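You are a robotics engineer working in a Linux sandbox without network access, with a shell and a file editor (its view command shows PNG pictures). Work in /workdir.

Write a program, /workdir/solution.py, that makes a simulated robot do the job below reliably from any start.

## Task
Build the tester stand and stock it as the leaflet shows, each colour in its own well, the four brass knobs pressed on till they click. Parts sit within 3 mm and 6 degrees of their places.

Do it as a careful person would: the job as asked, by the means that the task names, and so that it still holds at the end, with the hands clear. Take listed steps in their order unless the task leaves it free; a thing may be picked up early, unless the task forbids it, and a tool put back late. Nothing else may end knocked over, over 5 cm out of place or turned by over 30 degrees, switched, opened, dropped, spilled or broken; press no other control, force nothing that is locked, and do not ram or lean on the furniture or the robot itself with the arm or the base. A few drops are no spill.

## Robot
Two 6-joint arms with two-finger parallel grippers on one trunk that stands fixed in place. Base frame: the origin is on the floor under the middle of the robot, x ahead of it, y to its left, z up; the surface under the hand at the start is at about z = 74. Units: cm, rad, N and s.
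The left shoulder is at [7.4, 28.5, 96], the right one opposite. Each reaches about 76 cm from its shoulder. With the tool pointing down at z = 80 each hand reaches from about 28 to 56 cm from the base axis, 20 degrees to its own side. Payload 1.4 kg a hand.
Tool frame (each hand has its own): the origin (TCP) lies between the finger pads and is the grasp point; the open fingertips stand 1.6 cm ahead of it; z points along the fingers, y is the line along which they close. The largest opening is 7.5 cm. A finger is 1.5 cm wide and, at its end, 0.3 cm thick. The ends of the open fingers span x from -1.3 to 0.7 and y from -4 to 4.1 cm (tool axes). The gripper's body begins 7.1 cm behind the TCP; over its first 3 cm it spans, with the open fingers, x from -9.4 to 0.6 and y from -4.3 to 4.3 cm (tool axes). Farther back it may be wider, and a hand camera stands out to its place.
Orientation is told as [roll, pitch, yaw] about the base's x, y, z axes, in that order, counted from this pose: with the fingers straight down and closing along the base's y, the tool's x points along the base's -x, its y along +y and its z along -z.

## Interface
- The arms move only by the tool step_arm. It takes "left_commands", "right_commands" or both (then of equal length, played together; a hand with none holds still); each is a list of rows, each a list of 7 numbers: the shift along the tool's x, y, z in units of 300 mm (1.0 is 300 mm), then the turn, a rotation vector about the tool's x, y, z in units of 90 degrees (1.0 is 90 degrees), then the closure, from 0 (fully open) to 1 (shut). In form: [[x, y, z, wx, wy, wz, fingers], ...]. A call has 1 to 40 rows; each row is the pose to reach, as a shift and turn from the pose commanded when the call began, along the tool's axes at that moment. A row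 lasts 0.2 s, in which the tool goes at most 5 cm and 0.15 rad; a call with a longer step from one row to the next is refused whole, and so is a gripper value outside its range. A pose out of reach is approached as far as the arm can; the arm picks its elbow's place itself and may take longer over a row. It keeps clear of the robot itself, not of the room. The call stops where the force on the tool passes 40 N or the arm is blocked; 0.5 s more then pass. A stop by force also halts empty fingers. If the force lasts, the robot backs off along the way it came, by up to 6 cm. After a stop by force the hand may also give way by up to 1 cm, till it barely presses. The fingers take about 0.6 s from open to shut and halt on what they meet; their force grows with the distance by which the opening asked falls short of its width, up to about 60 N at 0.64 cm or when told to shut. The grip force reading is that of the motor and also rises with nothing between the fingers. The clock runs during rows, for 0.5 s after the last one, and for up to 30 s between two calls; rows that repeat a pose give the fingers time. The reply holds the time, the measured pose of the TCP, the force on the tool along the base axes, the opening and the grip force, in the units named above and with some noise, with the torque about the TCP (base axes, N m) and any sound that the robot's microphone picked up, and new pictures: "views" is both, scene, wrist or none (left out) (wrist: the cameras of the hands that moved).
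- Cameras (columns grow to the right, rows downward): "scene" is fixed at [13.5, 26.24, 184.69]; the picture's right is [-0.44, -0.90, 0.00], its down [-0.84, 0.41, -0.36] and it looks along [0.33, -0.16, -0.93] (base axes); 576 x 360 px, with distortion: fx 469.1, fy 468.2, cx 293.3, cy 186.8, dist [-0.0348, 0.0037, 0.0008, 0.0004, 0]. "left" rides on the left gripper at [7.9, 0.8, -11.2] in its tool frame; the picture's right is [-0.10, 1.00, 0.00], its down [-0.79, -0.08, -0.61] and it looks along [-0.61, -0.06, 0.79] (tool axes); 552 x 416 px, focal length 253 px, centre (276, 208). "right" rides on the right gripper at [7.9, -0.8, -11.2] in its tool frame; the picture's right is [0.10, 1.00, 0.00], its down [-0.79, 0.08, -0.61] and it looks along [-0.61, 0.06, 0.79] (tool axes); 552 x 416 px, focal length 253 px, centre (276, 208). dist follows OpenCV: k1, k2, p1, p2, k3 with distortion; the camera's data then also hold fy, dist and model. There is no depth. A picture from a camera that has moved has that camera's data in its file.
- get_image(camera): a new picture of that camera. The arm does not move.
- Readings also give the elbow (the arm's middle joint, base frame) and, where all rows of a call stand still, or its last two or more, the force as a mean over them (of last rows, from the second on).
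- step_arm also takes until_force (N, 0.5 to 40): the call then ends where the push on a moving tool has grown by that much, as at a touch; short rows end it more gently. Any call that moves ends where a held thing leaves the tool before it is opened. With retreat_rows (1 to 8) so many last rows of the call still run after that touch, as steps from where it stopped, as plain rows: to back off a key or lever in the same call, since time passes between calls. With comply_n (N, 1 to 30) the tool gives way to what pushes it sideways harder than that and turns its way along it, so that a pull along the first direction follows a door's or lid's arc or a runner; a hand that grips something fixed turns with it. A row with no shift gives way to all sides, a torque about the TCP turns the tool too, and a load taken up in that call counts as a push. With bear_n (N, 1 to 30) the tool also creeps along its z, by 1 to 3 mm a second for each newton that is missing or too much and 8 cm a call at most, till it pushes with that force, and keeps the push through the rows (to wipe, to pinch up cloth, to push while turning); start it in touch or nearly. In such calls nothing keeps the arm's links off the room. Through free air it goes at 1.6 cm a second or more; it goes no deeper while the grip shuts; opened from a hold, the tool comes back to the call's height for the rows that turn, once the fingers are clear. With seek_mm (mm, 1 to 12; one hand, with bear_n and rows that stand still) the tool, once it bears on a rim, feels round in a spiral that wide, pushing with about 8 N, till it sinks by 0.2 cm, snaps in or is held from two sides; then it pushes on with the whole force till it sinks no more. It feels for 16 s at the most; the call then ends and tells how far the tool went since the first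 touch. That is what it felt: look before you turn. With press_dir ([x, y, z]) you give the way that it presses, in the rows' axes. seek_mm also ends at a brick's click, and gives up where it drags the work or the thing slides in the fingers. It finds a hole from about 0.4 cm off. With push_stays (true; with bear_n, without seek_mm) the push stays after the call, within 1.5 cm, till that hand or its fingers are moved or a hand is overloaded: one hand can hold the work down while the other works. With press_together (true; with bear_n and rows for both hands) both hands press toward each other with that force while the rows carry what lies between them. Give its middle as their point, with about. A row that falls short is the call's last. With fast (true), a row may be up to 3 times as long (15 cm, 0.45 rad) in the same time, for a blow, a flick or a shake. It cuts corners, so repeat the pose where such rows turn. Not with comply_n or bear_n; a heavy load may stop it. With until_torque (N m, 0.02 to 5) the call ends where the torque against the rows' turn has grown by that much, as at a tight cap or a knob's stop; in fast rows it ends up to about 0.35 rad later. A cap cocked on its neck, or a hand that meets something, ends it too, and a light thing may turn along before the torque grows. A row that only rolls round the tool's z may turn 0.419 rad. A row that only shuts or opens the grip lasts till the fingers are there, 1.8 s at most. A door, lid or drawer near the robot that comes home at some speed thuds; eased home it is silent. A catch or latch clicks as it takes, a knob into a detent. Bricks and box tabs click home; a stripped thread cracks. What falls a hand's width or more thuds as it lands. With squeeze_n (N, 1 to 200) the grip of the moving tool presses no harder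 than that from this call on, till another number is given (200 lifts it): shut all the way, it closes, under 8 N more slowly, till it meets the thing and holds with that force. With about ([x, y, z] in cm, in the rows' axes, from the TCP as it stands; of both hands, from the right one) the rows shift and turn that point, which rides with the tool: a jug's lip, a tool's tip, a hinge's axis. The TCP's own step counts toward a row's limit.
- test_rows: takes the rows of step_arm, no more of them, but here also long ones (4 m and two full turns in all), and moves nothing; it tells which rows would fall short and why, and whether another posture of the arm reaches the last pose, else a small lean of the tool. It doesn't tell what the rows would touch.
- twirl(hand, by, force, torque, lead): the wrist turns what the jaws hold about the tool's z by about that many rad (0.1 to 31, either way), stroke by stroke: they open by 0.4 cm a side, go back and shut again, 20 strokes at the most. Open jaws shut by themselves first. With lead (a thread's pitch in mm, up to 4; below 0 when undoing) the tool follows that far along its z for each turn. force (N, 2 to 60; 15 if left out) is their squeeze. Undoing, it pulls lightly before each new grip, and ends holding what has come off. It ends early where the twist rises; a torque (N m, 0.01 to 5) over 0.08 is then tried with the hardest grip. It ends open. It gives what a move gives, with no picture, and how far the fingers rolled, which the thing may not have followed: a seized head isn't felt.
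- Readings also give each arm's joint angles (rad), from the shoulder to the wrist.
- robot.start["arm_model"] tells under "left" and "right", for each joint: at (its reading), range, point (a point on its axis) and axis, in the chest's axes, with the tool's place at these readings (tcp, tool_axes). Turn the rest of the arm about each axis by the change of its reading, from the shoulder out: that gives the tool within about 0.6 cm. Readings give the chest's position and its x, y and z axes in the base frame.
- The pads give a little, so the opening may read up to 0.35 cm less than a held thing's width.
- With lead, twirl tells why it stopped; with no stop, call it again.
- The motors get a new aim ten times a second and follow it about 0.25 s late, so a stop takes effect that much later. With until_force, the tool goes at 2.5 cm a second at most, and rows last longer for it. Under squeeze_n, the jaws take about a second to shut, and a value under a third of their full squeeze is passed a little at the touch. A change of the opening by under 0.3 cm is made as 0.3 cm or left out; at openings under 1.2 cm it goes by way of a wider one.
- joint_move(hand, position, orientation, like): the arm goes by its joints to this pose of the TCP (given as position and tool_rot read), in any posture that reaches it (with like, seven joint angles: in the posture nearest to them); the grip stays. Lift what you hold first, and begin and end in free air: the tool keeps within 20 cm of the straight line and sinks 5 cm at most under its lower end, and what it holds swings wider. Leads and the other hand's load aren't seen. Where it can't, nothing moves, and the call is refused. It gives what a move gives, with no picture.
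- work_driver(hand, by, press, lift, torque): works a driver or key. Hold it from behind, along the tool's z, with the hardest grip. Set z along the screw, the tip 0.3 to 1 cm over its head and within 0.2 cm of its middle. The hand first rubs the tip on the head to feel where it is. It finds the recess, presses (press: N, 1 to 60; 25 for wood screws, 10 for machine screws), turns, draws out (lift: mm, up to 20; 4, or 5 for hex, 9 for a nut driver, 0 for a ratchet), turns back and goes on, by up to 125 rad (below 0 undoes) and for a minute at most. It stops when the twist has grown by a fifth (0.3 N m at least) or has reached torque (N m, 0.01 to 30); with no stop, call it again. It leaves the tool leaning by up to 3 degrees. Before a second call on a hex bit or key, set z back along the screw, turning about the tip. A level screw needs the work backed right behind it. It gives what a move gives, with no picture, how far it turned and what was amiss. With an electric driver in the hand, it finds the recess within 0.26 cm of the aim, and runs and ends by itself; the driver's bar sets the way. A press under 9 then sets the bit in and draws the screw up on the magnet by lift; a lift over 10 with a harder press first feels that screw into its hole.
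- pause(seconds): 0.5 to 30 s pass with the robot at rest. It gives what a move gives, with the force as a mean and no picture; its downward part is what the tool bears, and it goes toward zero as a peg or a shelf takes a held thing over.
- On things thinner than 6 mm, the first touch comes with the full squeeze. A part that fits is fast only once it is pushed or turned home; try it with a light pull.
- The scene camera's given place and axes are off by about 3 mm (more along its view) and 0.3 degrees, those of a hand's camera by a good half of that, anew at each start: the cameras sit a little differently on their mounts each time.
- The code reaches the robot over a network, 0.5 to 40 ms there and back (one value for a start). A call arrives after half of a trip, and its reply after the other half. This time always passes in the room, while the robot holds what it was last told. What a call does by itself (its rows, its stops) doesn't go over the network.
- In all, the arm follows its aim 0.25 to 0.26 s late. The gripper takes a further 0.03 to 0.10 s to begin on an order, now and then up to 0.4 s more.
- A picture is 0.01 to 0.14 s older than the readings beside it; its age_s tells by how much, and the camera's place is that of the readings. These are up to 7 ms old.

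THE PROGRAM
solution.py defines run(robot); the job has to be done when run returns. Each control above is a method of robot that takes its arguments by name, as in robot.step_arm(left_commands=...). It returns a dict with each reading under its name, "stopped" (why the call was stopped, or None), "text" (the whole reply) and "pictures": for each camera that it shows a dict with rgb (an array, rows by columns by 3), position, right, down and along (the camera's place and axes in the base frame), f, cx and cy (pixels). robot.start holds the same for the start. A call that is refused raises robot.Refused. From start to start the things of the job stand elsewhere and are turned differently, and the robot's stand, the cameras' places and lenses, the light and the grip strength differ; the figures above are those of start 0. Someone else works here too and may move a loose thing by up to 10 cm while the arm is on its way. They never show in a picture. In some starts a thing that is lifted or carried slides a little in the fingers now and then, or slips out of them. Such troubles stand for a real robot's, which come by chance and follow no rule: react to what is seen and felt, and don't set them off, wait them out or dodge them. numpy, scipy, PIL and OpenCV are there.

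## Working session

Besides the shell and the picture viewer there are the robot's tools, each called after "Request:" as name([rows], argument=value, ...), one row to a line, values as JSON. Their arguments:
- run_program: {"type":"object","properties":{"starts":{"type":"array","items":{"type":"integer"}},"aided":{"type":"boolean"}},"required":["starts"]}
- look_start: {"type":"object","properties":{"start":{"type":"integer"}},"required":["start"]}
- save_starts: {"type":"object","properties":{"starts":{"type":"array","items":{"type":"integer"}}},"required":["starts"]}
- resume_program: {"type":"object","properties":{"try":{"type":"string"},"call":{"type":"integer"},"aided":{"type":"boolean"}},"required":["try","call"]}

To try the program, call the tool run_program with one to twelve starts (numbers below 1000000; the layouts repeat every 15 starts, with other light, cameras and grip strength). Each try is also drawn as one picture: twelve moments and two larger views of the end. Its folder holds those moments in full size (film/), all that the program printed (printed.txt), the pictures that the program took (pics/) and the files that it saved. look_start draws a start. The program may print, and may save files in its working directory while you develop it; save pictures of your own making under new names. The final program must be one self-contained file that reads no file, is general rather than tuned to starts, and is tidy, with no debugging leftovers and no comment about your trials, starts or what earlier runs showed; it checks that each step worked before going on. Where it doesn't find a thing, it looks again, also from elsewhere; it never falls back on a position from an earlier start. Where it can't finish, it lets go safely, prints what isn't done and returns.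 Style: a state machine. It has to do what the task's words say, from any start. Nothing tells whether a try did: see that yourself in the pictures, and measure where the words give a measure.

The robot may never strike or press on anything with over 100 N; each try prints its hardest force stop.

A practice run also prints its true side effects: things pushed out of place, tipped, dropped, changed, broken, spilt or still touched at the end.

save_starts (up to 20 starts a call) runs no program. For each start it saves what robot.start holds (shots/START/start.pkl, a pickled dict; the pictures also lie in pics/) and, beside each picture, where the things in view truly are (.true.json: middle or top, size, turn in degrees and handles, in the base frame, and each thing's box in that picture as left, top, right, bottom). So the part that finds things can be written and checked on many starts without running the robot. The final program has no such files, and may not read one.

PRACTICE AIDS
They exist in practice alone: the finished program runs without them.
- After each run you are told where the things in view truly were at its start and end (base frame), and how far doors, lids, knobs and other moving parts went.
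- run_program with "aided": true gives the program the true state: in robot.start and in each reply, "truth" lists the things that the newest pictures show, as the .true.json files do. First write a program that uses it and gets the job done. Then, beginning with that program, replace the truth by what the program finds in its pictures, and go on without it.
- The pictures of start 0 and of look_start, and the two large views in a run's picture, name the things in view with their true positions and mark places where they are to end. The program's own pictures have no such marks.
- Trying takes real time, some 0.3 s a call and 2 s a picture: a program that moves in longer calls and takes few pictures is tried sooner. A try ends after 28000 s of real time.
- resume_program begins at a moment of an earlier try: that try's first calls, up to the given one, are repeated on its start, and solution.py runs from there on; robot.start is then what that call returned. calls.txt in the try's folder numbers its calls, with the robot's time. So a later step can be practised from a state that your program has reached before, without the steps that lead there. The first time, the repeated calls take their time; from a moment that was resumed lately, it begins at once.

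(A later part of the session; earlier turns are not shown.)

```bash
cd /workdir && cat src/50_plan.py src/57_steps.py
```

```text
# ---------------------------------------------------------------- room for the hand

PINCH = np.array([0.0, 0.0, 0.7])
LINK_RADIUS = 4.2


def finger_spheres():
    """Along the ridges of a finger whose inner face is y = 0: rows of centre and radius."""
    z = np.array([1.35, 1.0, 0.6, 0.2, -0.3, -0.9, -1.6, -2.3, -3.0, -3.8, -4.6, -5.4, -6.2])
    radius = np.interp(-z, (-1.35, 1.6, 6.2), (0.15, 0.25, 0.4))
    thick = np.interp(-z, (-1.35, 1.6, 5.2), (0.3, 0.7, 2.4))
    far = np.interp(-z, (-1.5, 1.6, 3.8, 6.2), (-0.7, -3.1, -5.0, -9.2))
    ridges = [(0.65 - radius, thick - radius), (far + radius, radius), ((0.65 + far) / 2, thick - radius)]
    heel = np.c_[far + radius, thick - radius, z, radius][z <= -3]
    return np.vstack([np.c_[x, y, z, radius] for x, y in ridges] + [heel])


FINGER_SPHERES = finger_spheres()
BODY_SPHERES = np.vstack([np.c_[lattice(np.linspace(-8.5, -0.3, 4), np.linspace(-3.5, 3.5, 4), -8.1), np.ones(16)],
                          [(-4.4, 0, -12, 4.4), (-4.4, 0, -16.6, 4.2), (8.9, 0, -12.3, 2.6), (5.2, 0, -13, 1.5), (2, 0, -13, 1.5)]])


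def hand_spheres(width):
    finger = FINGER_SPHERES + (0, width / 2, 0, 0)
    return np.vstack([finger, finger * (1, -1, 1, 1), BODY_SPHERES])


def link_spheres(side, q):
    """Centres along the forearm and the wrist's link."""
    points = linkage(side, q)[1]
    share = np.array([0.0, 0.25, 0.5, 0.75, 1.0])[:, None]
    return points[..., 2:3, :] * (1 - share) + points[..., 3:4, :] * share


def clearance(centres, radii, things, cap=3.0):
    """For each row of spheres, the least gap to the things, up to cap."""
    gaps = np.full(centres.shape[:2], float(cap))
    low, high = (centres - radii[:, None]).min((0, 1)) - cap, (centres + radii[:, None]).max((0, 1)) + cap
    for thing in things:
        shape, pose = thing.shape, thing.pose
        middle, size = apply(pose, shape.middle), norm(shape.high - shape.low) / 2
        if (middle + size < low).any() or (middle - size > high).any():
            continue
        own = apply(inv(pose), centres)
        near = np.maximum(shape.low - own, own - shape.high).max(-1) - radii < gaps
        if near.any():
            gaps[near] = np.minimum(gaps[near], shape.distance(own[near]) - np.broadcast_to(radii, near.shape)[near])
    return gaps.min(1)


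def sweep(arm, start, end):
    """Roughly how far the hand goes between two sets of joints."""
    ends = apply(arm.pose_at(np.array([start, end])), [(0, 0, 0), (9, 0, -12), (-9, 0, -7)])
    return max(norm(ends[1] - ends[0], axis=1).max(), 22 * np.abs(end - start).max())


def route(arm, goal, things):
    """Stops on a way to the goal that soon gains room from the things at both ends and keeps it in between."""
    def samples(start, end):
        return np.linspace(start, end, int(sweep(arm, start, end) / 1.5) + 2)

    def gaps_along(path):
        return arm.clearance(path, things, other_at=arm.other.q)

    def side_steps(q, asides):
        """The joints themselves and places to step back to from there, each with what that adds to the way."""
        pose = arm.pose_at(q)
        back = (SHOULDER[arm.side] - pose[:3, 3]) * (1, 1, 0)
        moves = lattice((0, 3, 7, 12, 18), (0, 4, 9, 16), asides)[1:] @ [UP, back / norm(back), np.cross(UP, back) / norm(back)]
        stops = [stop for stop in arm.joints_for(frame(p=moves) @ pose) if joint_room(stop) > 0]
        return [([], 0)] + [([stop], sweep(arm, q, stop) + 3) for stop in stops if gaps_along(samples(q, stop)).min() > narrowest]

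    def shortfall(path):
        tips, gaps = arm.pose_at(path)[:, :3, 3], gaps_along(path)
        wanted = np.minimum(first + 0.25 * norm(tips - tips[0], axis=1), last + 0.25 * norm(tips - tips[-1], axis=1))
        return (np.minimum(wanted, 2.8) - gaps).max() if gaps.min() > narrowest else np.inf

    def ways(asides):
        """The direct way, and then those by side steps, the shortest first."""
        yield [arm.q, goal]
        found = [([arm.q, *a, *b, goal], out + sweep(arm, [arm.q, *a][-1], [*b, goal][0]) + back)
                 for (a, out), (b, back) in product(side_steps(arm.q, asides), side_steps(goal, asides))]
        yield from [stops for stops, _ in sorted(found, key=lambda way: way[1])[::len(asides)][:150]]

    first, last = gaps_along(np.array([arm.q, goal])) - 0.1
    best, least, narrowest = None, np.inf, min(first, last, 0.7) - 0.1
    for asides in ((0,), (0, 5, -5)):
        for stops in ways(asides):
            short = shortfall(np.vstack([samples(a, b) for a, b in zip(stops, stops[1:])]))
            if short < least - 0.1:
                best, least = stops, short
            if least < 0.1:
                break
        if least < 1.5:
            return best
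    raise NoWay(f"no clear way for the {arm.side} arm")


def viewpoint(arm, points, yaw, slope, distance, things, other_at=()):
    """Joints from which the camera sees the points, as nearly as may be from the given bearing, slope and distance.

    They keep clear of the other arm, also at the joints that it is yet to take.
    """
    middle = points.mean(0)
    turn, tilt, scale = grid(np.arange(-60, 61, 12), (-20, -10, 0, 10, 20), (0.85, 1, 1.2, 1.45))
    poses = tool_pose(np.zeros(3), yaw + rad(turn), rad(66 - slope - tilt))
    in_tool = apply(arm.camera.place, np.outer(scale * distance, (0, -0.24, 0.97)))
    poses[:, :3, 3] = middle - (poses[:, :3, :3] @ in_tool[:, :, None])[..., 0]
    q = arm.joints_for(poses)
    costs = (turn / 25) ** 2 + (tilt / 15) ** 2 + (np.log(scale) / 0.2) ** 2 + 0.5 * q[:, 4] ** 2
    usable = np.flatnonzero(joint_room(q) > 0.1)
    others = [arm.other.q, *other_at]
    theirs, sizes = arm.other.spheres(others[-1], arm.other.width, False)
    best, least = None, np.inf
    for i in usable[np.argsort(costs[usable])]:
        if costs[i] > least:
            break
        if min(arm.gap_to_other(q[i:i + 1], joints)[0] for joints in others) < 2.0 or arm.clearance(q[i:i + 1], things, cap=4)[0] < 3.5:
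            continue
        eye = (poses[i] @ arm.camera.place)[:3, 3]
        rays = np.linspace(points, eye, 16)[1:]
        hidden = (norm(rays[:, :, None] - theirs[sizes > 0.9], axis=-1) < sizes[sizes > 0.9] + 0.5).any((0, 2))
        for thing in things:
            hidden |= thing.shape.hides(apply(inv(thing.pose), points), apply(inv(thing.pose), eye))
        if costs[i] + 8 * hidden.mean() < least:
            best, least = q[i], costs[i] + 8 * hidden.mean()
    return best


def way_out(T):
    """The direction in which an open hand leaves a grasp: between straight up and back along the fingers."""
    way = UP - T[..., :3, 2]
    return way / norm(way, axis=-1, keepdims=True)


def backed(T, distance):
    return frame(p=distance * way_out(T)) @ T


class Grip:
    """The ways to hold one kind of thing: pinch points and tool angles in the thing's axes.

    size is its width between the pads, and stand_off how far the open hand backs away to be clear of it.
    stands tells whether it stays upright on the bare table. If it topples when dropped, fallen is the grip for it then.
    low tells that it lies below its neighbours, which then must neither hide it nor stand between the fingers.
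    """

    FALLEN_PITCHES = (-68, -60, -55, -50, -45, 50, 55, 60, 65, 75, 90, 100, 110, 120)

    def __init__(self, shape, points, yaws, pitches, size, opening, squeeze,
                 weight=0, stand_off=4.5, balance=None, round_thing=False, stands=True, topples=False, low=False):
        self.size, self.opening, self.squeeze, self.weight, self.stand_off = size, opening, squeeze, weight, stand_off
        self.round, self.stands, self.low, self.fallen = round_thing, stands, low, None
        if topples:
            points_then = np.add(points, 0.2 * UP)
            self.fallen = Grip(shape, points_then, yaws, self.FALLEN_PITCHES, size, opening, squeeze, round_thing=True, low=True)
        self.spins = frame(rot_z(rad(np.arange(-180, 180, 7.5) if round_thing else np.zeros(1))))
        index, yaw, pitch = grid(range(len(points)), yaws, pitches)
        at = np.array(points, float)[index.astype(int)]
        poses = tool_pose(at, rad(yaw), rad(pitch)) @ frame(p=-PINCH)
        lever = 0 if balance is None else norm(at[:, :2] - balance, axis=1)
        costs = ((pitch - 15) / 40) ** 2 + (lever / 3.5) ** 2
        free = [(shape.distance(centres) - BODY_SPHERES[:, 3]).min() > 1 for centres in apply(poses, BODY_SPHERES[:, :3])]
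        self.poses, self.costs = poses[free], costs[free]


def awkwardness(arm, poses, lift, grip, things=None):
    """A cost for working at each tool pose: seeing between the fingers, rising by lift and backing away with the fingers open."""
    stages = [shift(z=lift) @ poses, backed(poses, grip.stand_off)]
    if things is not None:
        stages += [shift(z=0.4) @ poses, backed(poses, 2.0)]
    joints = [arm.joints_for(T) for T in stages]
    room = np.min([joint_room(q) for q in joints], 0)
    _, _, elbow, _, bend, roll = np.moveaxis(joints[0], -1, 0)
    costs = 3 * np.maximum(1 - room / 0.3, 0) ** 2 + 10 * np.maximum(1.1 - elbow, 0) ** 2 + 0.5 * bend ** 2 + 0.1 * roll ** 2
    for hold in arm.shunned:
        costs += 4 * (norm(apply(poses, WRIST_IN_TOOL) - apply(hold, WRIST_IN_TOOL), axis=-1) < 2.5)
    costs[room < 0.03] = np.inf
    usable = np.isfinite(costs)
    if things is not None and usable.any():
        hands = [(q, grip.opening) for q in joints] + [(joints[2], grip.size)] * grip.low
        gap = np.min([arm.clearance(q[usable], things, width, load=False, cap=1.2) for q, width in hands], 0)
        sight = apply(poses[usable], np.linspace(arm.camera.place[:3, 3], PINCH, 18)[1:-3])
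        costs[usable] += np.where(gap > 0.05, 6 * np.maximum(1 - gap / 0.8, 0) ** 2, np.inf)
        costs[usable] += (20 if grip.low else 2) * np.clip(1 - clearance(sight, np.zeros(14), things, cap=0.7) / 0.7, 0, 1)
    return costs


class Grasp:
    """An arm's best way to hold a thing at several sites, each the thing's pose, how far it is lifted and what is around."""

    def __init__(self, arm, thing, sites):
        grip = thing.grip.fallen if thing.fallen else thing.grip
        total, spins = grip.costs.copy(), []
        for pose, lift, things in sites:
            live = np.isfinite(total)
            costs = np.full((len(total), len(grip.spins)), np.inf)
            costs[live] = awkwardness(arm, (pose @ grip.spins)[None] @ grip.poses[live, None], lift, grip, things)
            total += costs.min(1)
            spins.append(costs.argmin(1))
        best = total.argmin()
        self.arm, self.thing, self.cost = arm, thing, total[best]
        self.holds = [grip.spins[spin[best]] @ grip.poses[best] for spin in spins]


def best_grasp(arms, thing, sites):
    return min((Grasp(arm, thing, sites) for arm in arms), key=lambda grasp: grasp.cost)


PANEL_GRIP = Grip(PANEL, [*lattice((1.2, 2.2, 3.4), 0, (6.5, 7.6)), *lattice((-4, -2.5, -1), 0, 3.2)], 0, range(5, 75, 5),
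                  size=1.2, opening=2.6, squeeze=45, weight=0.6, stand_off=5.5, balance=(0.9, 0))
PLAIN_GRIP = Grip(PLAIN_SHELF, lattice(0, (-2, 0, 2, 4), 1.3), (-90, 90), range(-35, 50, 5),
                  size=5.0, opening=6.8, squeeze=50, weight=1.2, balance=(0, 0))
SLOTTED_GRIP = Grip(SLOTTED_SHELF, lattice(0, (-2, 0, 2, 4), 1.3), (-90, 90), range(-35, 50, 5),
                    size=5.6, opening=7.4, squeeze=50, weight=1.3, balance=(0, 0))
BOARD_GRIP = Grip(BOARD, lattice(0, (0, 2, 3.5, 5, 6.3), (10.5, 9)), -90, range(10, 90, 5),
                  size=0.4, opening=3.6, squeeze=60, weight=0.5, stand_off=5.5, balance=(0, 0), stands=False)
KNOB_GRIP = Grip(KNOB, [(0, 0, 1.3)], 0, range(10, 60, 5), size=1.36, opening=3.0, squeeze=45, weight=0.1, round_thing=True)
HOLDER_GRIP = Grip(HOLDER, [(0, 0, 2.6)], range(-60, 61, 10), range(10, 60, 5),
                   size=1.2, opening=2.6, squeeze=50, weight=0.1, stand_off=6.5, stands=False)
TESTER_GRIP = Grip(tester_bottle("red"), [(0, 0, 7.3)], 0, range(10, 65, 5),
                   size=1.7, opening=3.8, squeeze=30, weight=0.5, round_thing=True, topples=True)
JAR_GRIP = Grip(JAR, [(0, 0, 3.4)], 0, range(10, 60, 5), size=4.15, opening=6.2, squeeze=30, weight=0.7, round_thing=True, topples=True)
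BASE_GRIP = Grip(BASE, [(FRONT_ROW_X, 13.05, BASE_TOP + 0.4)], 0, range(5, 55, 5), size=3.95, opening=5.4, squeeze=60)
RACK_GRIP = Grip(RACK, lattice((-4.6, -3.4, -2.0), np.mean(POCKET_YS) - 0.12, RACK_TOP + 0.1), 0, range(10, 58, 3),
                 size=4.1, opening=4.85, squeeze=60)


# ---------------------------------------------------------------- the steps, and making them possible

LIFT, EASY_ENOUGH, SHOVE_COST = 1.0, 3.0, 2.0
MAY_STAY_CM, MAY_STAY_TURN = 4.2, rad(26)


class Step:
    """Putting one thing into its seat. With a stopover it may change hands there; an interim step only parks it."""

    def __init__(self, thing, seat, stopover=None, clicks=False, interim=False):
        self.thing, self.seat, self.stopover, self.clicks, self.interim = thing, seat, stopover, clicks, interim

    @property
    def sites(self):
        depth = self.thing.seat.depth if self.thing.seat else 0.0
        return [(self.thing.pose, depth + LIFT), (self.seat.pose, self.seat.depth + LIFT)]

    def error(self):
        """How far the thing is from its seat, in cm and degrees; a round thing may face any way."""
        off = inv(self.seat.pose) @ self.thing.pose
        return norm(off[:3, 3]), np.degrees(tilt_of(off) if self.thing.grip.round else norm(rotvec(off[:3, :3])))

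    @property
    def done(self):
        return self.thing.settled and self.thing.seat is self.seat

    def allow_for_drop(self):
        """Takes in that the thing, once let go, may have dropped the rest of the way into its seat."""
        off = inv(self.thing.pose) @ self.seat.pose
        way = np.r_[off[:3, 3], np.cross(UP, off[:3, 2])]
        self.thing.loosen(np.outer(way, way))

    def seated(self):
        if not (self.thing.known and self.seat.carrier.known):
            return False
        distance, degrees = self.error()
        return distance < 0.35 and degrees < 5.5


def leaflet_steps(scene, testers):
    base, (right, left) = scene.base, scene.panels
    left_slot, right_slot = (Seat(base, shift(SLOT_X, y, BASE_TOP - PANEL_DEPTH), PANEL_DEPTH) for y in SIDE_YS)
    pins = [Seat(panel, shift(x, 0, z + SHELF_TOP), PIN - SHELF_TOP) for x, z in PINS[::-1] for panel in (left, right)]
    wells = [Seat(shelf, shift(x, y, SHELF_TOP - WELL_DEPTH), WELL_DEPTH)
             for shelf, x in ((scene.upper, UPPER_WELL_X), (scene.lower, 0)) for y in WELL_YS]
    holes = [Seat(base, shift(FRONT_ROW_X, y, BASE_TOP - PEG), PEG) for y in HOLDER_YS]
    return [Step(right, right_slot, stopover=left_slot), Step(left, left_slot),
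            Step(scene.lower, ShelfSeat(base, scene.panels, PINS[0], 0)),
            Step(scene.upper, ShelfSeat(base, scene.panels, PINS[1], UPPER_HOLE_X)),
            *(Step(knob, pin, clicks=True) for knob, pin in zip(scene.knobs, pins)),
            Step(scene.board, Seat(scene.upper, shift(BOARD_SLOT_X, 0, SHELF_TOP - BOARD_DEPTH), BOARD_DEPTH)),
            *map(Step, testers, wells), *map(Step, scene.holders, holes),
            Step(scene.jar, Seat(base, shift(FRONT_ROW_X, JAR_Y, BASE_TOP - JAR_DEPTH), JAR_DEPTH))]


def grasp_for(arms, scene, step):
    return best_grasp(arms, step.thing, [(*site, scene.known(without=[step.thing])) for site in step.sites])


def righting_grasp(arms, scene, thing):
    """A grasp of a fallen thing that lets it be stood up; failing that, any grasp."""
    site = shift(z=-0.55) @ thing.pose, LIFT, scene.known(without=[thing])
    best = min((Grasp(arm, thing, [site, (flat(*arm.middle[:2]), LIFT, [])]) for arm in arms), key=lambda grasp: grasp.cost)
    return best if best.cost < 8 else best_grasp(arms, thing, [site])


def resting_place(arm, scene, origin):
    """The handiest seat for the load, where it came from or on a free spot, and the cost of working there.

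    A fallen thing that can't be stood up in this grasp is laid down again where a better grasp has room.
    """
    thing, grip, things, fallen = arm.load, arm.load.grip, scene.known(without=[arm.load]), on_its_side(origin.pose)
    postures = [np.eye(4)] * grip.stands + [thing.shape.lying] * int(fallen)
    seats = [origin] + [Seat(None, pose) for posture in postures for pose in scene.free_spots(thing, arm.side, posture)]
    poses = np.array([seat.pose for seat in seats])
    costs = awkwardness(arm, poses @ inv(thing.place), origin.depth + LIFT, grip, things)
    extra = norm((poses - thing.pose)[:, :2, 3], axis=1) / 10 + [5 * bool(seat.depth) for seat in seats]
    if fallen:
        better = grip.fallen.poses[grip.fallen.costs.argmin()]
        extra += np.where(on_its_side(poses), 4 + awkwardness(arm, poses @ better, LIFT, grip, things), 0)
    best = np.argmin(costs + extra)
    return seats[best], costs[best]


def astray(thing, poses, share=1.0):
    """Whether the thing would be too far from where it was found to be left there."""
    off = inv(thing.home) @ poses
    return (norm(off[..., :2, 3], axis=-1) > share * MAY_STAY_CM) | (np.abs(yaw_of(off)) > share * MAY_STAY_TURN)


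def slide(start, end, shares):
    """Poses on the table between two others."""
    shares = np.asarray(shares)[..., None]
    turn = wrap(yaw_of(end) - yaw_of(start))
    return frame(rot_z(yaw_of(start) + shares[..., 0] * turn), start[..., :3, 3] * (1 - shares) + end[..., :3, 3] * shares)


class Shove:
    """Sliding something over the table to a new pose."""

    def __init__(self, arms, scene, thing, pose):
        self.thing, self.pose = thing, pose
        sites = [(thing.pose, 0.4, scene.known(without=[thing])), (pose, 0.4, scene.known(without=scene.group(thing)))]
        self.grasp = best_grasp(arms, thing, sites)


def crowding(scene, poses):
    """A cost for the base at each pose: the finished stand would be in the way of a hand that has yet to pull the rack."""
    rack = scene.rack
    if len(scene.group(rack)) == 1 and not astray(rack, rack.pose):
        return np.zeros(len(poses))
    hold = rack.pose @ tool_pose((-2, np.mean(POCKET_YS), RACK_TOP), 0, rad(42))
    pulls = (0, 0 if rack.shoved else -3)
    centres = apply(inv(poses), np.vstack([apply(shift(x) @ hold, BODY_SPHERES[:, :3]) for x in pulls]))
    gaps = STAND.distance(centres.reshape(-1, 3)).reshape(len(poses), len(pulls), -1) - BODY_SPHERES[:, 3]
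    return 3 * np.clip(1 - gaps.min((1, 2)) / 2.0, 0, 2)


def shove_choices(arms, scene, thing):
    """Poses to which a thing on the table might be slid, the present one first, and the cost of each."""
    if thing.grip is None or thing.grip.round:
        return thing.pose[None], np.zeros(1)
    dx, dy, turn = grid((0, 2, -2, -3.8, -6.5, -10), (0, -1.5, 1.5, -3.5, 3.5, 6.5), (0, -6, 6, -14, 14, -24, 24, -38, 38))
    poses = flat(thing.pose[0, 3] + dx, thing.pose[1, 3] + dy, yaw_of(thing.pose) + rad(turn))
    room = np.minimum(*(scene.room_around(thing, slide(thing.pose, poses, np.full(len(poses), share))) for share in (0.5, 1)))
    costs = SHOVE_COST + np.hypot(dx, dy) / 8 + np.abs(turn) / (20 if thing is scene.base else 50)
    if thing in (scene.base, scene.rack):
        costs += (4 if thing is scene.base else 1.5) * SHOVE_COST * astray(thing, poses)
    if thing is scene.base:
        costs += crowding(scene, poses)
    holds, others = thing.grip.poses, scene.known(without=[thing])
    costs += np.min([awkwardness(arm, thing.pose @ holds, 0.4, thing.grip, others)
                     + awkwardness(arm, poses[:, None] @ holds, 0.4, thing.grip) for arm in arms], (0, 2))
    costs[0] = 0
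    free = (room >= min(1.5, room[0])) & np.isfinite(costs)
    return poses[free], costs[free]


def helpful_shove(arms, scene, step, present_cost):
    """A shove of the part, of what it stands in or of the base that makes the step worth the while; or None."""
    def cost_with(places):
        before = [root.place for root in roots]
        for root, place in zip(roots, places):
            root.place = place
        cost = grasp_for(arms, scene, step).cost
        for root, place in zip(roots, before):
            root.place = place
        return cost

    grip, ends = step.thing.grip, (step.thing.root, step.seat.carrier.root)
    roots = list(dict.fromkeys(ends))
    choices = [shove_choices(arms, scene, root) for root in roots]
    holds = grip.spins[::4, None] @ grip.poses
    tables = [[price[:, None] + sum(awkwardness(arm, (poses @ inv(root.pose) @ pose)[:, None, None] @ holds, lift, grip).min(1)
                                    for end, (pose, lift) in zip(ends, step.sites) if end is root)
               for root, (poses, price) in zip(roots, choices)] for arm in arms]
    for _ in range(60):
        totals = np.array([grip.costs + sum(table.min(0) for table in own) for own in tables])
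        arm, hold = np.unravel_index(totals.argmin(), totals.shape)
        picks = [table[:, hold].argmin() for table in tables[arm]]
        if not totals[arm, hold] < present_cost:
            break
        if not any(picks):
            tables[arm][0][0, hold] = np.inf
            continue
        which = np.flatnonzero(picks)[0]
        shove = Shove(arms, scene, roots[which], choices[which][0][picks[which]])
        picked = [poses[pick] for (poses, _), pick in zip(choices, picks)]
        if shove.grasp.cost < 6 and cost_with(picked) < min(present_cost - SHOVE_COST, 8):
            return shove
        for own in tables:
            own[which][picks[which]] = np.inf
    return None


def clearing_shove(arms, scene):
    """A shove of the base that makes room for a hand at the rack; or None."""
    poses, costs = shove_choices(arms, scene, scene.base)
    crowded = crowding(scene, poses)
    for i in sorted(np.flatnonzero(crowded < crowded[0] - 1), key=costs.__getitem__)[:20]:
        shove = Shove(arms, scene, scene.base, poses[i])
        if shove.grasp.cost < 6:
            return shove
    return None


def shove_back(arms, scene, thing):
    """The easiest shove that takes a thing back near to where it was found; or None."""
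    shoves = [Shove(arms, scene, thing, pose) for pose in slide(thing.pose, thing.home, np.linspace(0.2, 1, 9))
              if not astray(thing, pose, 0.8) and scene.room_around(thing, pose[None])[0] > 0.3]
    return min((shove for shove in shoves if np.isfinite(shove.grasp.cost)), key=lambda shove: shove.grasp.cost, default=None)
```

```bash
cd /workdir && cat src/55_scene.py src/60_arm.py; cat tmp/f118.py
```

```text
# ---------------------------------------------------------------- the things on the table

INKS = {"green": (0.25, 0.43, 0.25), "orange": (0.7, 0.42, 0.25), "blue": (0.19, 0.27, 0.52),
        "pink": (0.72, 0.46, 0.55), "purple": (0.29, 0.2, 0.4), "red": (0.52, 0.19, 0.19)}
LEANING = spreads((0.05, 0.15, 0.1), (0.5, 3.5, 0.3))


def sliding(pose, distance, degrees):
    """The spread of a thing that slides and turns on the table."""
    to_own = adjoint(frame(pose[:3, :3].T))
    return to_own @ spreads((distance, distance, 0), (0, 0, degrees)) @ to_own.T


def on_table(pose):
    return flat(*pose[:2, 3], yaw_of(pose))


class Seat:
    """A place on a carrier (None for the table), and how deep a thing goes into it."""

    way_in = np.zeros(3)

    def __init__(self, carrier, place, depth=0.0):
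        self.carrier, self.place, self.depth = carrier, place, depth

    @property
    def pose(self):
        return self.place if self.carrier is None else self.carrier.pose @ self.place

    @property
    def guides(self):
        """The things that have to be seen to know where the seat is."""
        return [self.carrier] if self.carrier else []


class ShelfSeat(Seat):
    """A pair of pins, wherever the panels stand in their slots. The shelf comes in from the front, clear of the step behind."""

    way_in = np.array([-1.3, 0, 0])

    def __init__(self, base, panels, pin, hole_x):
        self.carrier, self.panels, self.pin, self.hole_x, self.depth = base, panels, pin, hole_x, PIN

    @property
    def place(self):
        right, left = (apply(panel.place, (self.pin[0], 0, self.pin[1])) for panel in self.panels)
        across = left - right
        return frame(rot_z(np.arctan2(-across[0], across[1])), (left + right) / 2) @ shift(-self.hole_x)

    @property
    def guides(self):
        return self.panels


class Scene:
    def __init__(self, belief):
        self.belief, self.things = belief, []
        self.base = self.add("base", BASE, BASE_GRIP)
        self.rack = self.add("rack", RACK, RACK_GRIP)
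        self.panels = [self.add("side panel", PANEL, PANEL_GRIP, Seat(self.rack, shift(0, y, 0.6), 1.4)) for y in POCKET_YS]
        self.board = self.add("name board", BOARD, BOARD_GRIP, Seat(self.rack, shift(-1.5, 4.2, 0.4), 1.6))
        self.upper = self.add("slotted shelf", SLOTTED_SHELF, SLOTTED_GRIP)
        self.lower = self.add("plain shelf", PLAIN_SHELF, PLAIN_GRIP)
        self.tray = self.add("tray", TRAY)
        self.knobs = [self.add("knob", KNOB, KNOB_GRIP, Seat(self.tray, shift(-2.2, y, TRAY_TOP), 0.6)) for y in TRAY_YS]
        self.holders = [self.add("blotter holder", HOLDER, HOLDER_GRIP, Seat(self.tray, shift(2.2, y, 0.6), PEG)) for y in TRAY_YS]
        self.easel = self.add("easel", EASEL)
        self.leaflet = self.add("leaflet", LEAFLET).put(self.easel, shift(z=0.55) @ frame(rot_y(rad(30))), spreads(0, 0))
        self.testers = {colour: self.add(f"{colour} tester", tester_bottle(colour), TESTER_GRIP) for colour in INKS}
        self.jar = self.add("jar", JAR, JAR_GRIP)
        self.structure = [*self.panels, self.lower, self.upper]

    def add(self, name, shape, grip=None, seat=None):
        thing = Thing(self.belief, name, shape, grip)
        self.things.append(thing)
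        if seat:
            thing.put(seat.carrier, seat.place, SEATED).seat = seat
        return thing

    def group(self, first, without=()):
        """A thing and all that rests on it."""
        return [first] + [t for part in self.things if part.carrier is first and part not in without for t in self.group(part, without)]

    def known(self, without=()):
        return [t for t in self.things if t.known and t not in without]

    def roots(self):
        return [t for t in self.things if t.carrier is None]

    def missing(self):
        return [t for t in self.roots() if not t.known]

    def room_around(self, thing, poses):
        """The gap between the thing, were it at each of the poses, and all that doesn't rest on it."""
        low, high = thing.shape.low, thing.shape.high
        xs, ys = (np.linspace(a, b, int((b - a) / 2) + 3) for a, b in zip(low[:2], high[:2]))
        points = apply(poses, lattice(xs, ys, np.arange(0, high[2], 1.5) + 0.7))
        return clearance(points, np.zeros(points.shape[1]), self.known(without=self.group(thing)))

    def free_spots(self, thing, side, posture=np.eye(4)):
        """Poses for a thing on one side of the table, with room all round."""
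        turns = range(-180, 180, 30) if thing.grip.round else (-30, -15, 0, 15, 30)
        poses = flat(*grid(range(30, 58, 3), MIRROR[side] * np.arange(5, 45, 3), rad(turns))) @ posture
        return poses[self.room_around(thing, poses) > 2.9]

    def sightings(self, picture, thing):
        """Places where the picture may show the thing, each with its slack. One that has been seen before may have fallen over."""
        def all_over(step, yaws):
            return flat(*grid(np.arange(21, 68 if small else 80, step), np.arange(-62, 58, step), rad(yaws)))

        small = thing.shape.high[:2].max() < 3
        searches = [(all_over(0.5, 0), 0.3, 3) if small else (all_over(1, range(-48, 49, 6)), 0.6, 3)]
        if thing.may_fall and thing.last_seen is not None:
            searches.append((all_over(1, range(0, 360, 15)) @ thing.shape.lying, 0.5, 6))
        return [(place, sliding(place, cm, degrees))
                for places, cm, degrees in searches for place in likely_places(picture, self.group(thing), places)]

    def find(self, picture, thing):
        """Searches the picture for a thing anywhere on the table; True if it is there."""
        before = thing.place
        thing.put(None, flat(0, 0), spreads(0, 0))
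        best, best_merit = None, 0
        for place, slack in self.sightings(picture, thing):
            thing.place = place
            if self.room_around(thing, place[None])[0] < -0.65:
                continue
            fit = Fit(picture, self.group(thing), self.known(), slack).run()
            unmistakable = fit.count > 200 and fit.share > 0.93
            tint = max(fit.tint() or 0, 0.4 * unmistakable)
            if thing.fallen:  # Its colours show less truly, so its edges have to be the plainer.
                tint = 0.45 * (tint > 0.18 and fit.share > 0.74 and fit.count > 75)
            merit = (fit.share + tint - thing.shape.crisp - 0.45) * fit.count
            if fit.count > 0.2 * len(fit.edges) + 30 and fit.share > thing.shape.crisp and tint > 0.35 and merit > best_merit:
                best, best_merit = (place, fit), merit
        if best is None:
            thing.place = before
            if thing.known:
                thing.loosen(sliding(before, 0.5, 2))
            return False
        thing.place = best[0]
        best[1].accept(sliding(thing.place, 4, 15))
        thing.seat, thing.last_seen = None, thing.pose
        return True

    def slacks(self, thing):
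        """How far the thing may have gone unnoticed: as a rule, and after each kind of mishap."""
        if thing.carrier is None:
            return sliding(thing.pose, 0.02, 0.08), sliding(thing.pose, 0.6, 3)
        if isinstance(thing.carrier, Thing):
            return spreads(0.005, 0.02), LEANING if thing is self.board else spreads(0.05, 1.0) if thing.settled else spreads(0.25, 2.5)
        return thing.slip(0.02, 0.2), spreads((0.04, 0.04, 0.6), 0.5), thing.slip(0.08, 5)

    def observe(self, picture, group, needed):
        """Fits a group to the picture: True if it is there, False if it plainly isn't, None if that can't be told."""
        crisp = group[0].shape.crisp
        usual, *mishaps = (Fit(picture, group, self.known(), slack) for slack in self.slacks(group[0]))
        if usual.count < (min(20, len(group[0].shape.edges) / 4) if needed else 40):
            return None
        best = usual.run()
        doubt = 0.85 if isinstance(group[0].carrier, Limb) else crisp - (0.07 if needed else 0.2)
        if usual.surprise > 4.5 or usual.share < doubt:
            mishap = max((fit.run() for fit in mishaps), key=lambda fit: fit.share - 0.02 * fit.surprise)
            if usual.surprise > 4.5 or mishap.share > max(usual.share + 0.12 + 3 / max(usual.count, 1), crisp - 0.07):
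                best = mishap
        if best.surprise < 4.5 and best.share > crisp - (0.18 if needed and best is usual and not group[0].may_fall else 0.07):
            best.accept()
            return True
        return False if best.share < crisp - 0.25 or (best.tint() or 1) < 0.15 else None

    def follow_slide(self, picture, thing):
        """Wells and pockets repeat, so a long thing partly matches after a slide along its length. True if it is found to have slid."""
        def fit_at(place):
            thing.place = place
            return Fit(picture, self.group(thing), self.known(), sliding(place, 0.3, 1)).run()

        before = thing.place
        here = fit_at(before)
        if here.count < 80:
            return False
        places = on_table(before @ twist(here.x)) @ shift(y=np.r_[-11:-1.9:0.25, 2:11.1:0.25])
        there = fit_at(places[picture.edge_scores(inv(picture.camera.pose) @ places, here.edges)[0].argmax()])
        enough = max(here.share + 0.03 + 2 / here.count, thing.shape.crisp - 0.07)
        if there.share > enough and there.share * there.count > here.share * here.count + 8:
            there.accept(sliding(thing.place, 4, 15))
            return True
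        thing.place = before
        return False

    def study(self, picture, needed=()):
        """Corrects the camera and all things in sight, the needed ones each by itself. Returns the verdict on each."""
        roots = [t for t in self.roots() if t.known]
        parts = [t for t in needed if t.carrier is not None]
        repetitive = {t.root for t in needed} & {self.lower, self.upper, self.rack, self.tray} & set(roots)
        verdicts = {}
        for thing in roots + parts:
            verdicts[thing] = self.observe(picture, self.group(thing, parts), thing in needed)
            if verdicts[thing] is False and thing.carrier is None:
                verdicts[thing] = self.find(picture, thing)
            if thing in repetitive and self.follow_slide(picture, thing):
                verdicts[thing] = True
        return verdicts

    def read_plan(self, picture):
        """The testers in the order of the leaflet's plan, or None unless its colours are plain to see."""
        fit = Fit(picture, [self.leaflet], self.known(), spreads(0.1, 0.3)).run()
        dots = np.array([*PLAN_DOTS, BLANK_PAPER])
        pixels = picture.pixels(apply(fit.relative, dots[:, None] + lattice(0, (-0.08, 0, 0.08), (-0.08, 0, 0.08))))
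        if not picture.shows(pixels).all() or not fit.unhidden(dots, fit.solids).all():
            return None
        colours = picture.colour[picture.index(pixels)].mean(1)
        misses = norm(chroma(colours[:-1] / colours[-1])[:, None] - chroma(np.array(list(INKS.values()))), axis=2)
        rows, order = linear_sum_assignment(misses ** 2)
        return [self.testers[list(INKS)[i]] for i in order] if misses[rows, order].max() < 0.13 else None


# ---------------------------------------------------------------- moving the arms

HAND_MIDDLE = (-3.0, 0.0, -10.0)
DOWNWARD, LONGEST_LEAD, MOST_STRAY = np.eye(6)[1], 11.2, 0.4
HAND_CORNERS = [(8.9, 0, -12.3), (0, 2, -1), (0, -2, -1), (-8, 3, -8), (-8, -3, -8)]
TRUNK = Shape(boxes=[(-20, -70, 0, 15.5, 70, 86)], rods=[(x, y, 6.0, 80, 100) for x, y, _ in SHOULDER.values()])


class Trouble(Exception):
    """Something did not go as it should."""


class NoWay(Trouble):
    """A move was given up before it began."""


class Arm(Limb):
    """A soft arm: a joint only moves while its command leads it by enough to overcome its friction."""

    STIFFNESS = np.array([80.0, 80.0, 80.0, 10.0, 10.0, 10.0])
    FRICTION = np.array([4.3, 1.7, 12, 8.6, 10.5, 10.6]) / 1000
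    FRICTION_PER_CM = np.array([0, 0.48, 0, 0.8, 0.6, 0]) / 1000
    SMALLEST_STEP = np.array([2.5, 4, 4, 3, 3, 3]) / 1000
    RUN_UP = np.array([7, 8, 8, 14, 14, 12]) / 1000
    HEADING = np.array([1, 1, -1, -1, 1, 1])

    def __init__(self, body, side):
        super().__init__(body.belief, side)
        self.body, self.drift, self.shunned = body, np.zeros(6), []
        self.command = self.load = self.white = None
        self.closure, self.synced = 0.0, False

    @property
    def other(self):
        return self.body.right if self.side == "left" else self.body.left

    def spheres(self, q, width, load):
        """Centres (a row for each set of joints) and radii of spheres that cover arm, hand and load."""
        own = hand_spheres(width)
        if load and self.load:
            points = apply(self.load.place, self.load.shape.edges[::4, :3])
            own = np.vstack([own, np.c_[points, np.full(len(points), 0.1)]])
        centres = np.concatenate([apply(self.pose_at(q), own[:, :3]), apply(self.stand, link_spheres(self.side, q + self.offsets))], -2)
        return centres, np.r_[own[:, 3], np.full(5, LINK_RADIUS)]

    def clearance(self, q, things, width=None, load=True, cap=3.0, other_at=None):
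        """The least gap, at each set of joints, to the table, the things and the other arm at the joints given for it."""
        centres, radii = self.spheres(q, self.width if width is None else width, load)
        gaps = clearance(centres, radii, [t for t in things if t is not self.load], cap)
        gaps = np.minimum(gaps, (centres[..., 2] - radii).min(1) - TABLE)
        corners = apply(forward(self.side, q), HAND_CORNERS)
        gaps = np.minimum(gaps, TRUNK.distance(corners.reshape(-1, 3)).reshape(len(q), -1).min(1) - 2.6)
        return gaps if other_at is None else np.minimum(gaps, self.gap_to_other(q, other_at))

    def gap_to_other(self, q, other_at):
        """The room, at each set of joints, beyond what the robot keeps between its arms; it keeps more round the wrists and links."""
        (mine, radii), (theirs, sizes) = self.spheres(q, self.width, True), self.other.spheres(other_at, self.other.width, True)
        a, b = ((r > 0.9) | (np.arange(len(r)) % 5 == 0) for r in (radii, sizes))
        return (norm(mine[:, a, None] - theirs[b], axis=-1) - 1.5 * (radii[a, None] + sizes[b])).min((1, 2)) - 3.0

    def rows(self, commands):
        back = inv(forward(self.side, self.command))
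        scale = np.repeat([30, np.pi / 2], 3)
        return [[*map(float, untwist(back @ forward(self.side, q)) / scale), self.closure] for q in commands]

    def play(self, commands, **options):
        """Sends joint commands, a row for each and more where a step would be too long."""
        rows = [self.command]
        for q in commands:
            q = within_reach(q)
            step = untwist(inv(forward(self.side, rows[-1])) @ forward(self.side, q))
            parts = int(max(norm(step[:3]) / 4.3, norm(step[3:]) / 0.13)) + 1
            rows += list(np.linspace(rows[-1], q, parts + 1)[1:])
        for first in range(1, len(rows), 40):
            chunk = rows[first:first + 40]
            reply = self.body.call("step_arm", **{f"{self.side}_commands": self.rows(chunk)}, **options)
            self.command = chunk[-1]
            if reply["stopped"] or "out of reach" in reply["text"]:
                self.body.lose_commands()
                raise Trouble(f"the {self.side} arm {reply['stopped'] or 'fell short'}")
            if self.load and not self.holds(self.load):
                raise Trouble(f"the {self.load.name} has slipped out")

    def sync(self):
        """Sets the command anew, in free air, so that it is known exactly."""
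        command = within_reach(self.command_for(self.q), 0.03)
        T = forward(self.side, command)
        angles = Rotation.from_matrix(T[:3, :3] @ TOOL_DOWN).as_euler("xyz")
        with suppress(NoWay):
            reply = self.body.call("joint_move", hand=self.side, position=T[:3, 3].tolist(), orientation=angles.tolist())
            self.command, self.synced = command, True
            if reply["stopped"]:
                self.body.lose_commands()

    def lead_against(self, q, force, point, torque=(0, 0, 0)):
        """The lead with which the joints exert a force at a point, and a torque in N cm."""
        return np.r_[force, torque] @ self.jacobian(q, point) / 100 / self.STIFFNESS

    def command_for(self, q, heading=0):
        """The command that brings the joints to q when they come with the signs of heading; for zero, that keeps them there."""
        pose = self.pose_at(q)
        levers = np.abs(self.jacobian(q, apply(pose, HAND_MIDDLE))[2])
        command = q + self.drift + np.sign(heading) * (self.FRICTION + self.FRICTION_PER_CM * levers)
        if self.load:
            command += self.lead_against(q, self.load.grip.weight * UP, apply(pose @ self.load.place, self.load.shape.middle))
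        return command

    def lever(self, point):
        """How far a point on the tool sinks for a radian of the shoulder."""
        return -self.jacobian(self.q, point)[2, 1]

    def past_play(self, q, heading):
        """The readings that stand for q once the gears have taken up their play with the signs of heading."""
        return q + self.lag * np.abs(heading) + self.PLAY * heading

    def follow(self, path, rest=2):
        """Takes the joints through a path; those with next to nothing to do stay where they are."""
        path = np.vstack([self.q, path])
        idle = np.abs(path - self.q).max(0) < self.SMALLEST_STEP
        path[:, idle] = self.q[idle]
        commands = [self.command_for(q, q - before) for before, q in zip(path, path[1:])]
        self.via = [q for q in path[1:-1] if norm(q - path[-1]) > 0.05]
        self.play(commands + commands[-1:] * rest)

    def approach(self, goal):
        """Backs off the joints that have to move, toward the robot, and brings them in from there; learns from what they miss."""
        moving = goal != self.q
        heading = self.HEADING * moving
        run_up, goal = self.RUN_UP * heading, self.past_play(goal, heading)
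        self.via = [goal - 2 * run_up]
        self.play([self.command_for(goal - run_up, -heading)] * 2
                  + [self.command_for(goal - share * run_up, heading) for share in (1, 0.5, 0, 0, 0)])
        if norm((self.pose_at(goal) - self.pose)[:3, 3]) > 0.9:
            raise Trouble(f"something is in the way of the {self.side} hand")
        self.drift += 0.25 * moving * np.clip(goal - self.q, -self.RUN_UP, self.RUN_UP)
        self.drift = np.clip(self.drift, -self.RUN_UP, self.RUN_UP)

    def straight(self, pose, pace=0.6, rest=2):
        """Moves the tool along a straight line, by pace cm a row."""
        start = self.pose
        step = untwist(inv(start) @ pose)
        count = int(max(norm(step[:3]), 25 * norm(step[3:])) / pace) + 1
        path = self.joints_for(np.array([start @ twist(step * share) for share in np.arange(1, count + 1) / count]))
        if joint_room(path).min() < -0.1:
            raise NoWay(f"the {self.side} arm can't reach")
        change = path[-1] - self.q
        self.follow(self.past_play(path, np.sign(change) * (np.abs(change) >= self.SMALLEST_STEP)), rest)

    def withdraw(self, distance):
        """Backs the hand away, as nearly along its way out as the arm reaches."""
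        inward = (SHOULDER[self.side] - self.pose[:3, 3]) * (1, 1, 0)
        ways = [way_out(self.pose) + share * inward / norm(inward) for share in (0, 0.2, 0.4, 0.7)] + [UP]
        poses = frame(p=distance * np.array(ways)) @ self.pose
        self.straight(poses[np.minimum(joint_room(self.joints_for(poses)), 0).argmax()], pace=0.9)

    def travel(self, goal, things):
        if not self.synced:
            self.sync()
        stops = route(self, goal, things)
        path = []
        for start, end in zip(stops, stops[1:]):
            count = int(sweep(self, start, end) / 2.6 + 2.5)
            shares = np.arange(1, count + 1) / count
            path += list(start + np.outer(shares - 0.6 * np.sin(2 * np.pi * shares) / (2 * np.pi), end - start))
        self.follow(path, rest=3)

    def nearest(self, rider, goal, leeway, free):
        """The joints that bring a frame riding on the tool nearest to the goal when only the free ones move, and the miss in leeways."""
        q = self.q.copy()
        for _ in range(3):
            T = self.pose_at(q) @ rider
            miss = untwist(inv(T) @ goal) / leeway
            J = block_diag(T[:3, :3].T, T[:3, :3].T) @ self.jacobian(q, T[:3, 3]) / leeway[:, None]
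            q[free] += np.linalg.pinv(J[:, free]) @ miss
        return q, norm(miss)

    def miss(self, rider, goal, leeway, hover):
        """How far the rider is off the goal; from a hover, how far it would be once the shoulder alone had lowered it."""
        height = (self.pose @ rider - goal)[2, 3]
        if hover and not 0.35 * hover < height < 1.8 * hover:
            return np.inf
        return self.nearest(rider, goal, leeway, [1] if hover else [])[1]

    def aim(self, rider, goal, leeway, hover=0.0):
        """Works at the miss until it is small, with no more joints than need be, since each comes to rest a little at random."""
        for attempt in range(10):
            if self.miss(rider, goal, leeway, hover) < 1 + 0.06 * attempt:
                break
            for free in ([0, 4, 5], [3], [0, 3, 4, 5], [1, 2, 3], [0, 1, 2, 3, 4, 5]):
                q, miss = self.nearest(rider, goal, leeway, sorted({*free, 1}) if hover else free)
                if miss < 0.7:
                    break
            if hover:
                q[1] -= hover / self.lever(goal[:3, 3])
                if 1 not in free and abs(q[1] - self.q[1]) * self.lever(goal[:3, 3]) < 0.4 * hover:
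                    q[1] = self.q[1]
            self.approach(q)

    def bear(self, goal, force, point, rows=2):
        """Heads for the goal, and presses down with a force at a point on the tool once there."""
        heading = np.where(np.abs(goal - self.q) < self.SMALLEST_STEP, 0, goal - self.q)
        command = self.command_for(goal, heading) + self.lead_against(goal, -force * UP, point)
        self.play([(self.command + command) / 2] + [command] * (rows - 1))

    def push(self, goal, force, point):
        """Presses down hard. Where that takes too long a lead, the push leans toward the line from the wrist, where the arm is stiffer."""
        stiff = point - apply(self.stand, linkage(self.side, goal + self.offsets)[1][3])
        for share in np.linspace(0, 1, 11):
            lead = self.lead_against(goal, -force * (UP + share * stiff * (1, 1, 0) / stiff[2]), point)
            command = self.command_for(goal, lead) + lead
            if norm((self.pose_at(command) - self.pose)[:3, 3]) < LONGEST_LEAD:
                break
        self.play([command] * 2)

    def wiggle(self, goal, force, point, sideways, arm_length):
        """Eases off, then presses down lightly while a sideways force goes round and a twist goes to and fro."""
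        command = self.command_for(goal, DOWNWARD) + self.lead_against(goal, -force * UP, point)
        leads = [sideways * self.lead_against(goal, (np.cos(a), np.sin(a), 0), point, arm_length * np.sin(0.75 * a) * UP)
                 for a in np.arange(16) * np.pi / 4]
        self.play([self.command_for(goal, -DOWNWARD)] * 2 + [command + lead for lead in leads] + [command] * 2)

    def sink(self, landing, depth):
        """Lowers the load to the landing and on into its seat, wiggling it where it stalls. Returns how deep it went.

        A hand that strays meanwhile is brought back, which also rights a load that has caught in its seat and turned in the fingers.
        """
        def offset():
            return ((self.pose - top) @ self.load.place)[:3, 3]

        def gone():
            return -offset()[2]

        top, stalls = self.pose_at(landing), 0
        point = (top @ self.load.place)[:3, 3]
        self.follow([(self.q + landing) / 2, landing + DOWNWARD * 0.2 / self.lever(point)], rest=0)
        for _ in range(16):
            before = gone()
            if before > depth + 0.3 or stalls > (0 if before > depth - min(0.3, 0.4 * depth) else 5 if before > 0.1 else 3):
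                break
            goal = self.joints_for(shift(z=-before - (0.05 if stalls else 0.15 if before < 0.1 else 0.45)) @ top)
            if stalls:
                self.wiggle(goal, 1.5, point, 1.0 + 0.8 * stalls, 3 + 0.6 * self.load.shape.high[:2].max())
            else:
                self.bear(goal, 2.0, point)
            if norm(offset()[:2]) > MOST_STRAY:
                self.drag(np.array([shift(z=-gone()) @ top] * 5))
            stalls = 0 if gone() - before > (0.15 if stalls else 0.06) else stalls + 1
        return gone()

    def set_down(self):
        """Lowers the load until something bears it."""
        for _ in range(60):
            before, point = self.pose[2, 3], (self.pose @ self.load.place)[:3, 3]
            self.bear(self.joints_for(shift(z=-0.6) @ self.pose), 1.0, point, rows=3)
            if before - self.pose[2, 3] < 0.1:
                break

    def drag(self, poses):
        """Takes the tool through poses against friction, adding to each joint's lead what it falls short."""
        extra, most = np.zeros(6), np.array([7, 7, 5, 3, 3, 1.5]) / self.STIFFNESS
        for goal in self.joints_for(poses):
            command = self.command_for(goal, goal - self.q) + extra
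            self.play([(self.command + command) / 2, command, command])
            extra = np.clip(extra + 0.6 * (goal - self.q), -most, most)

    def rest(self, rows=1, **options):
        """Takes the strain off the joints."""
        self.play([self.command_for(self.q)] * rows, **options)

    def set_opening(self, width):
        """The opening that the fingers are to take with the next rows."""
        self.closure = max(0.0, 1 - width / 7.5)

    def holds(self, thing):
        return self.closure == 1 and abs(self.width - thing.grip.size) < 0.28

    def shut(self, squeeze):
        self.closure = 1.0
        self.rest(6, squeeze_n=squeeze)


class Body:
    """Both arms and the line to the robot."""

    def __init__(self, robot, belief):
        self.robot, self.belief, self.clicked = robot, belief, False
        self.left, self.right = self.arms = Arm(self, "left"), Arm(self, "right")
        self.read(robot.start)
        self.lose_commands()

    def lose_commands(self):
        """At the start and after a stop, all that is known of either arm's command is that it is near the reading."""
        for arm in self.arms:
            arm.command, arm.synced = arm.q, False

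    def read(self, reply):
        for arm in self.arms:
            arm.read(reply)
        self.clicked |= any(sound in str(reply.get("heard")) for sound in ("snap", "click"))
        return reply

    def call(self, control, **arguments):
        try:
            return self.read(getattr(self.robot, control)(**arguments))
        except self.robot.Refused as refusal:
            raise NoWay(f"{control} was refused: {refusal}") from None

    def picture(self, data, arm):
        picture = Picture(data, arm, arm.white)
        picture.block_fingers(arm.other, 5)
        centres, radii = arm.other.spheres(arm.other.q, arm.other.width, False)
        picture.block_spheres(centres[radii > 0.9], radii[radii > 0.9] + 0.6)
        arm.white = picture.white
        return picture

    def pictures(self, *arms):
        reply = self.call("step_arm", views="wrist", **{f"{arm.side}_commands": arm.rows([arm.command]) for arm in arms})
        return [self.picture(reply["pictures"][arm.side], arm) for arm in arms]
exec(open('/workdir/dev/R.py').read())
for c in(424,433,440,674):
  for f in sorted(glob.glob(f'/workdir/runs/047_start118/s{c:04d}_plan*.pkl'))[:1]:
    job=loads(open(f,'rb').read(),None); S=job.scene; t=S.testers['blue']; print(f,t.pose)
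    for o in S.roots(): print('  ',o.name,o.pose[:2,3],np.degrees(yaw_of(o.pose)).round())
    site=shift(z=-0.55)@t.pose; g=t.grip.fallen
    for arm in job.arms:
        P=(site@g.spins)[None]@g.poses[:,None]
        a=awkwardness(arm,P,LIFT,g); b=awkwardness(arm,P,LIFT,g,[]); d=awkwardness(arm,P,LIFT,g,S.known(without=[t]))
        print(arm.side,'reach',a.min(1),'\n table',b.min(1),'\n things',d.min(1))
```

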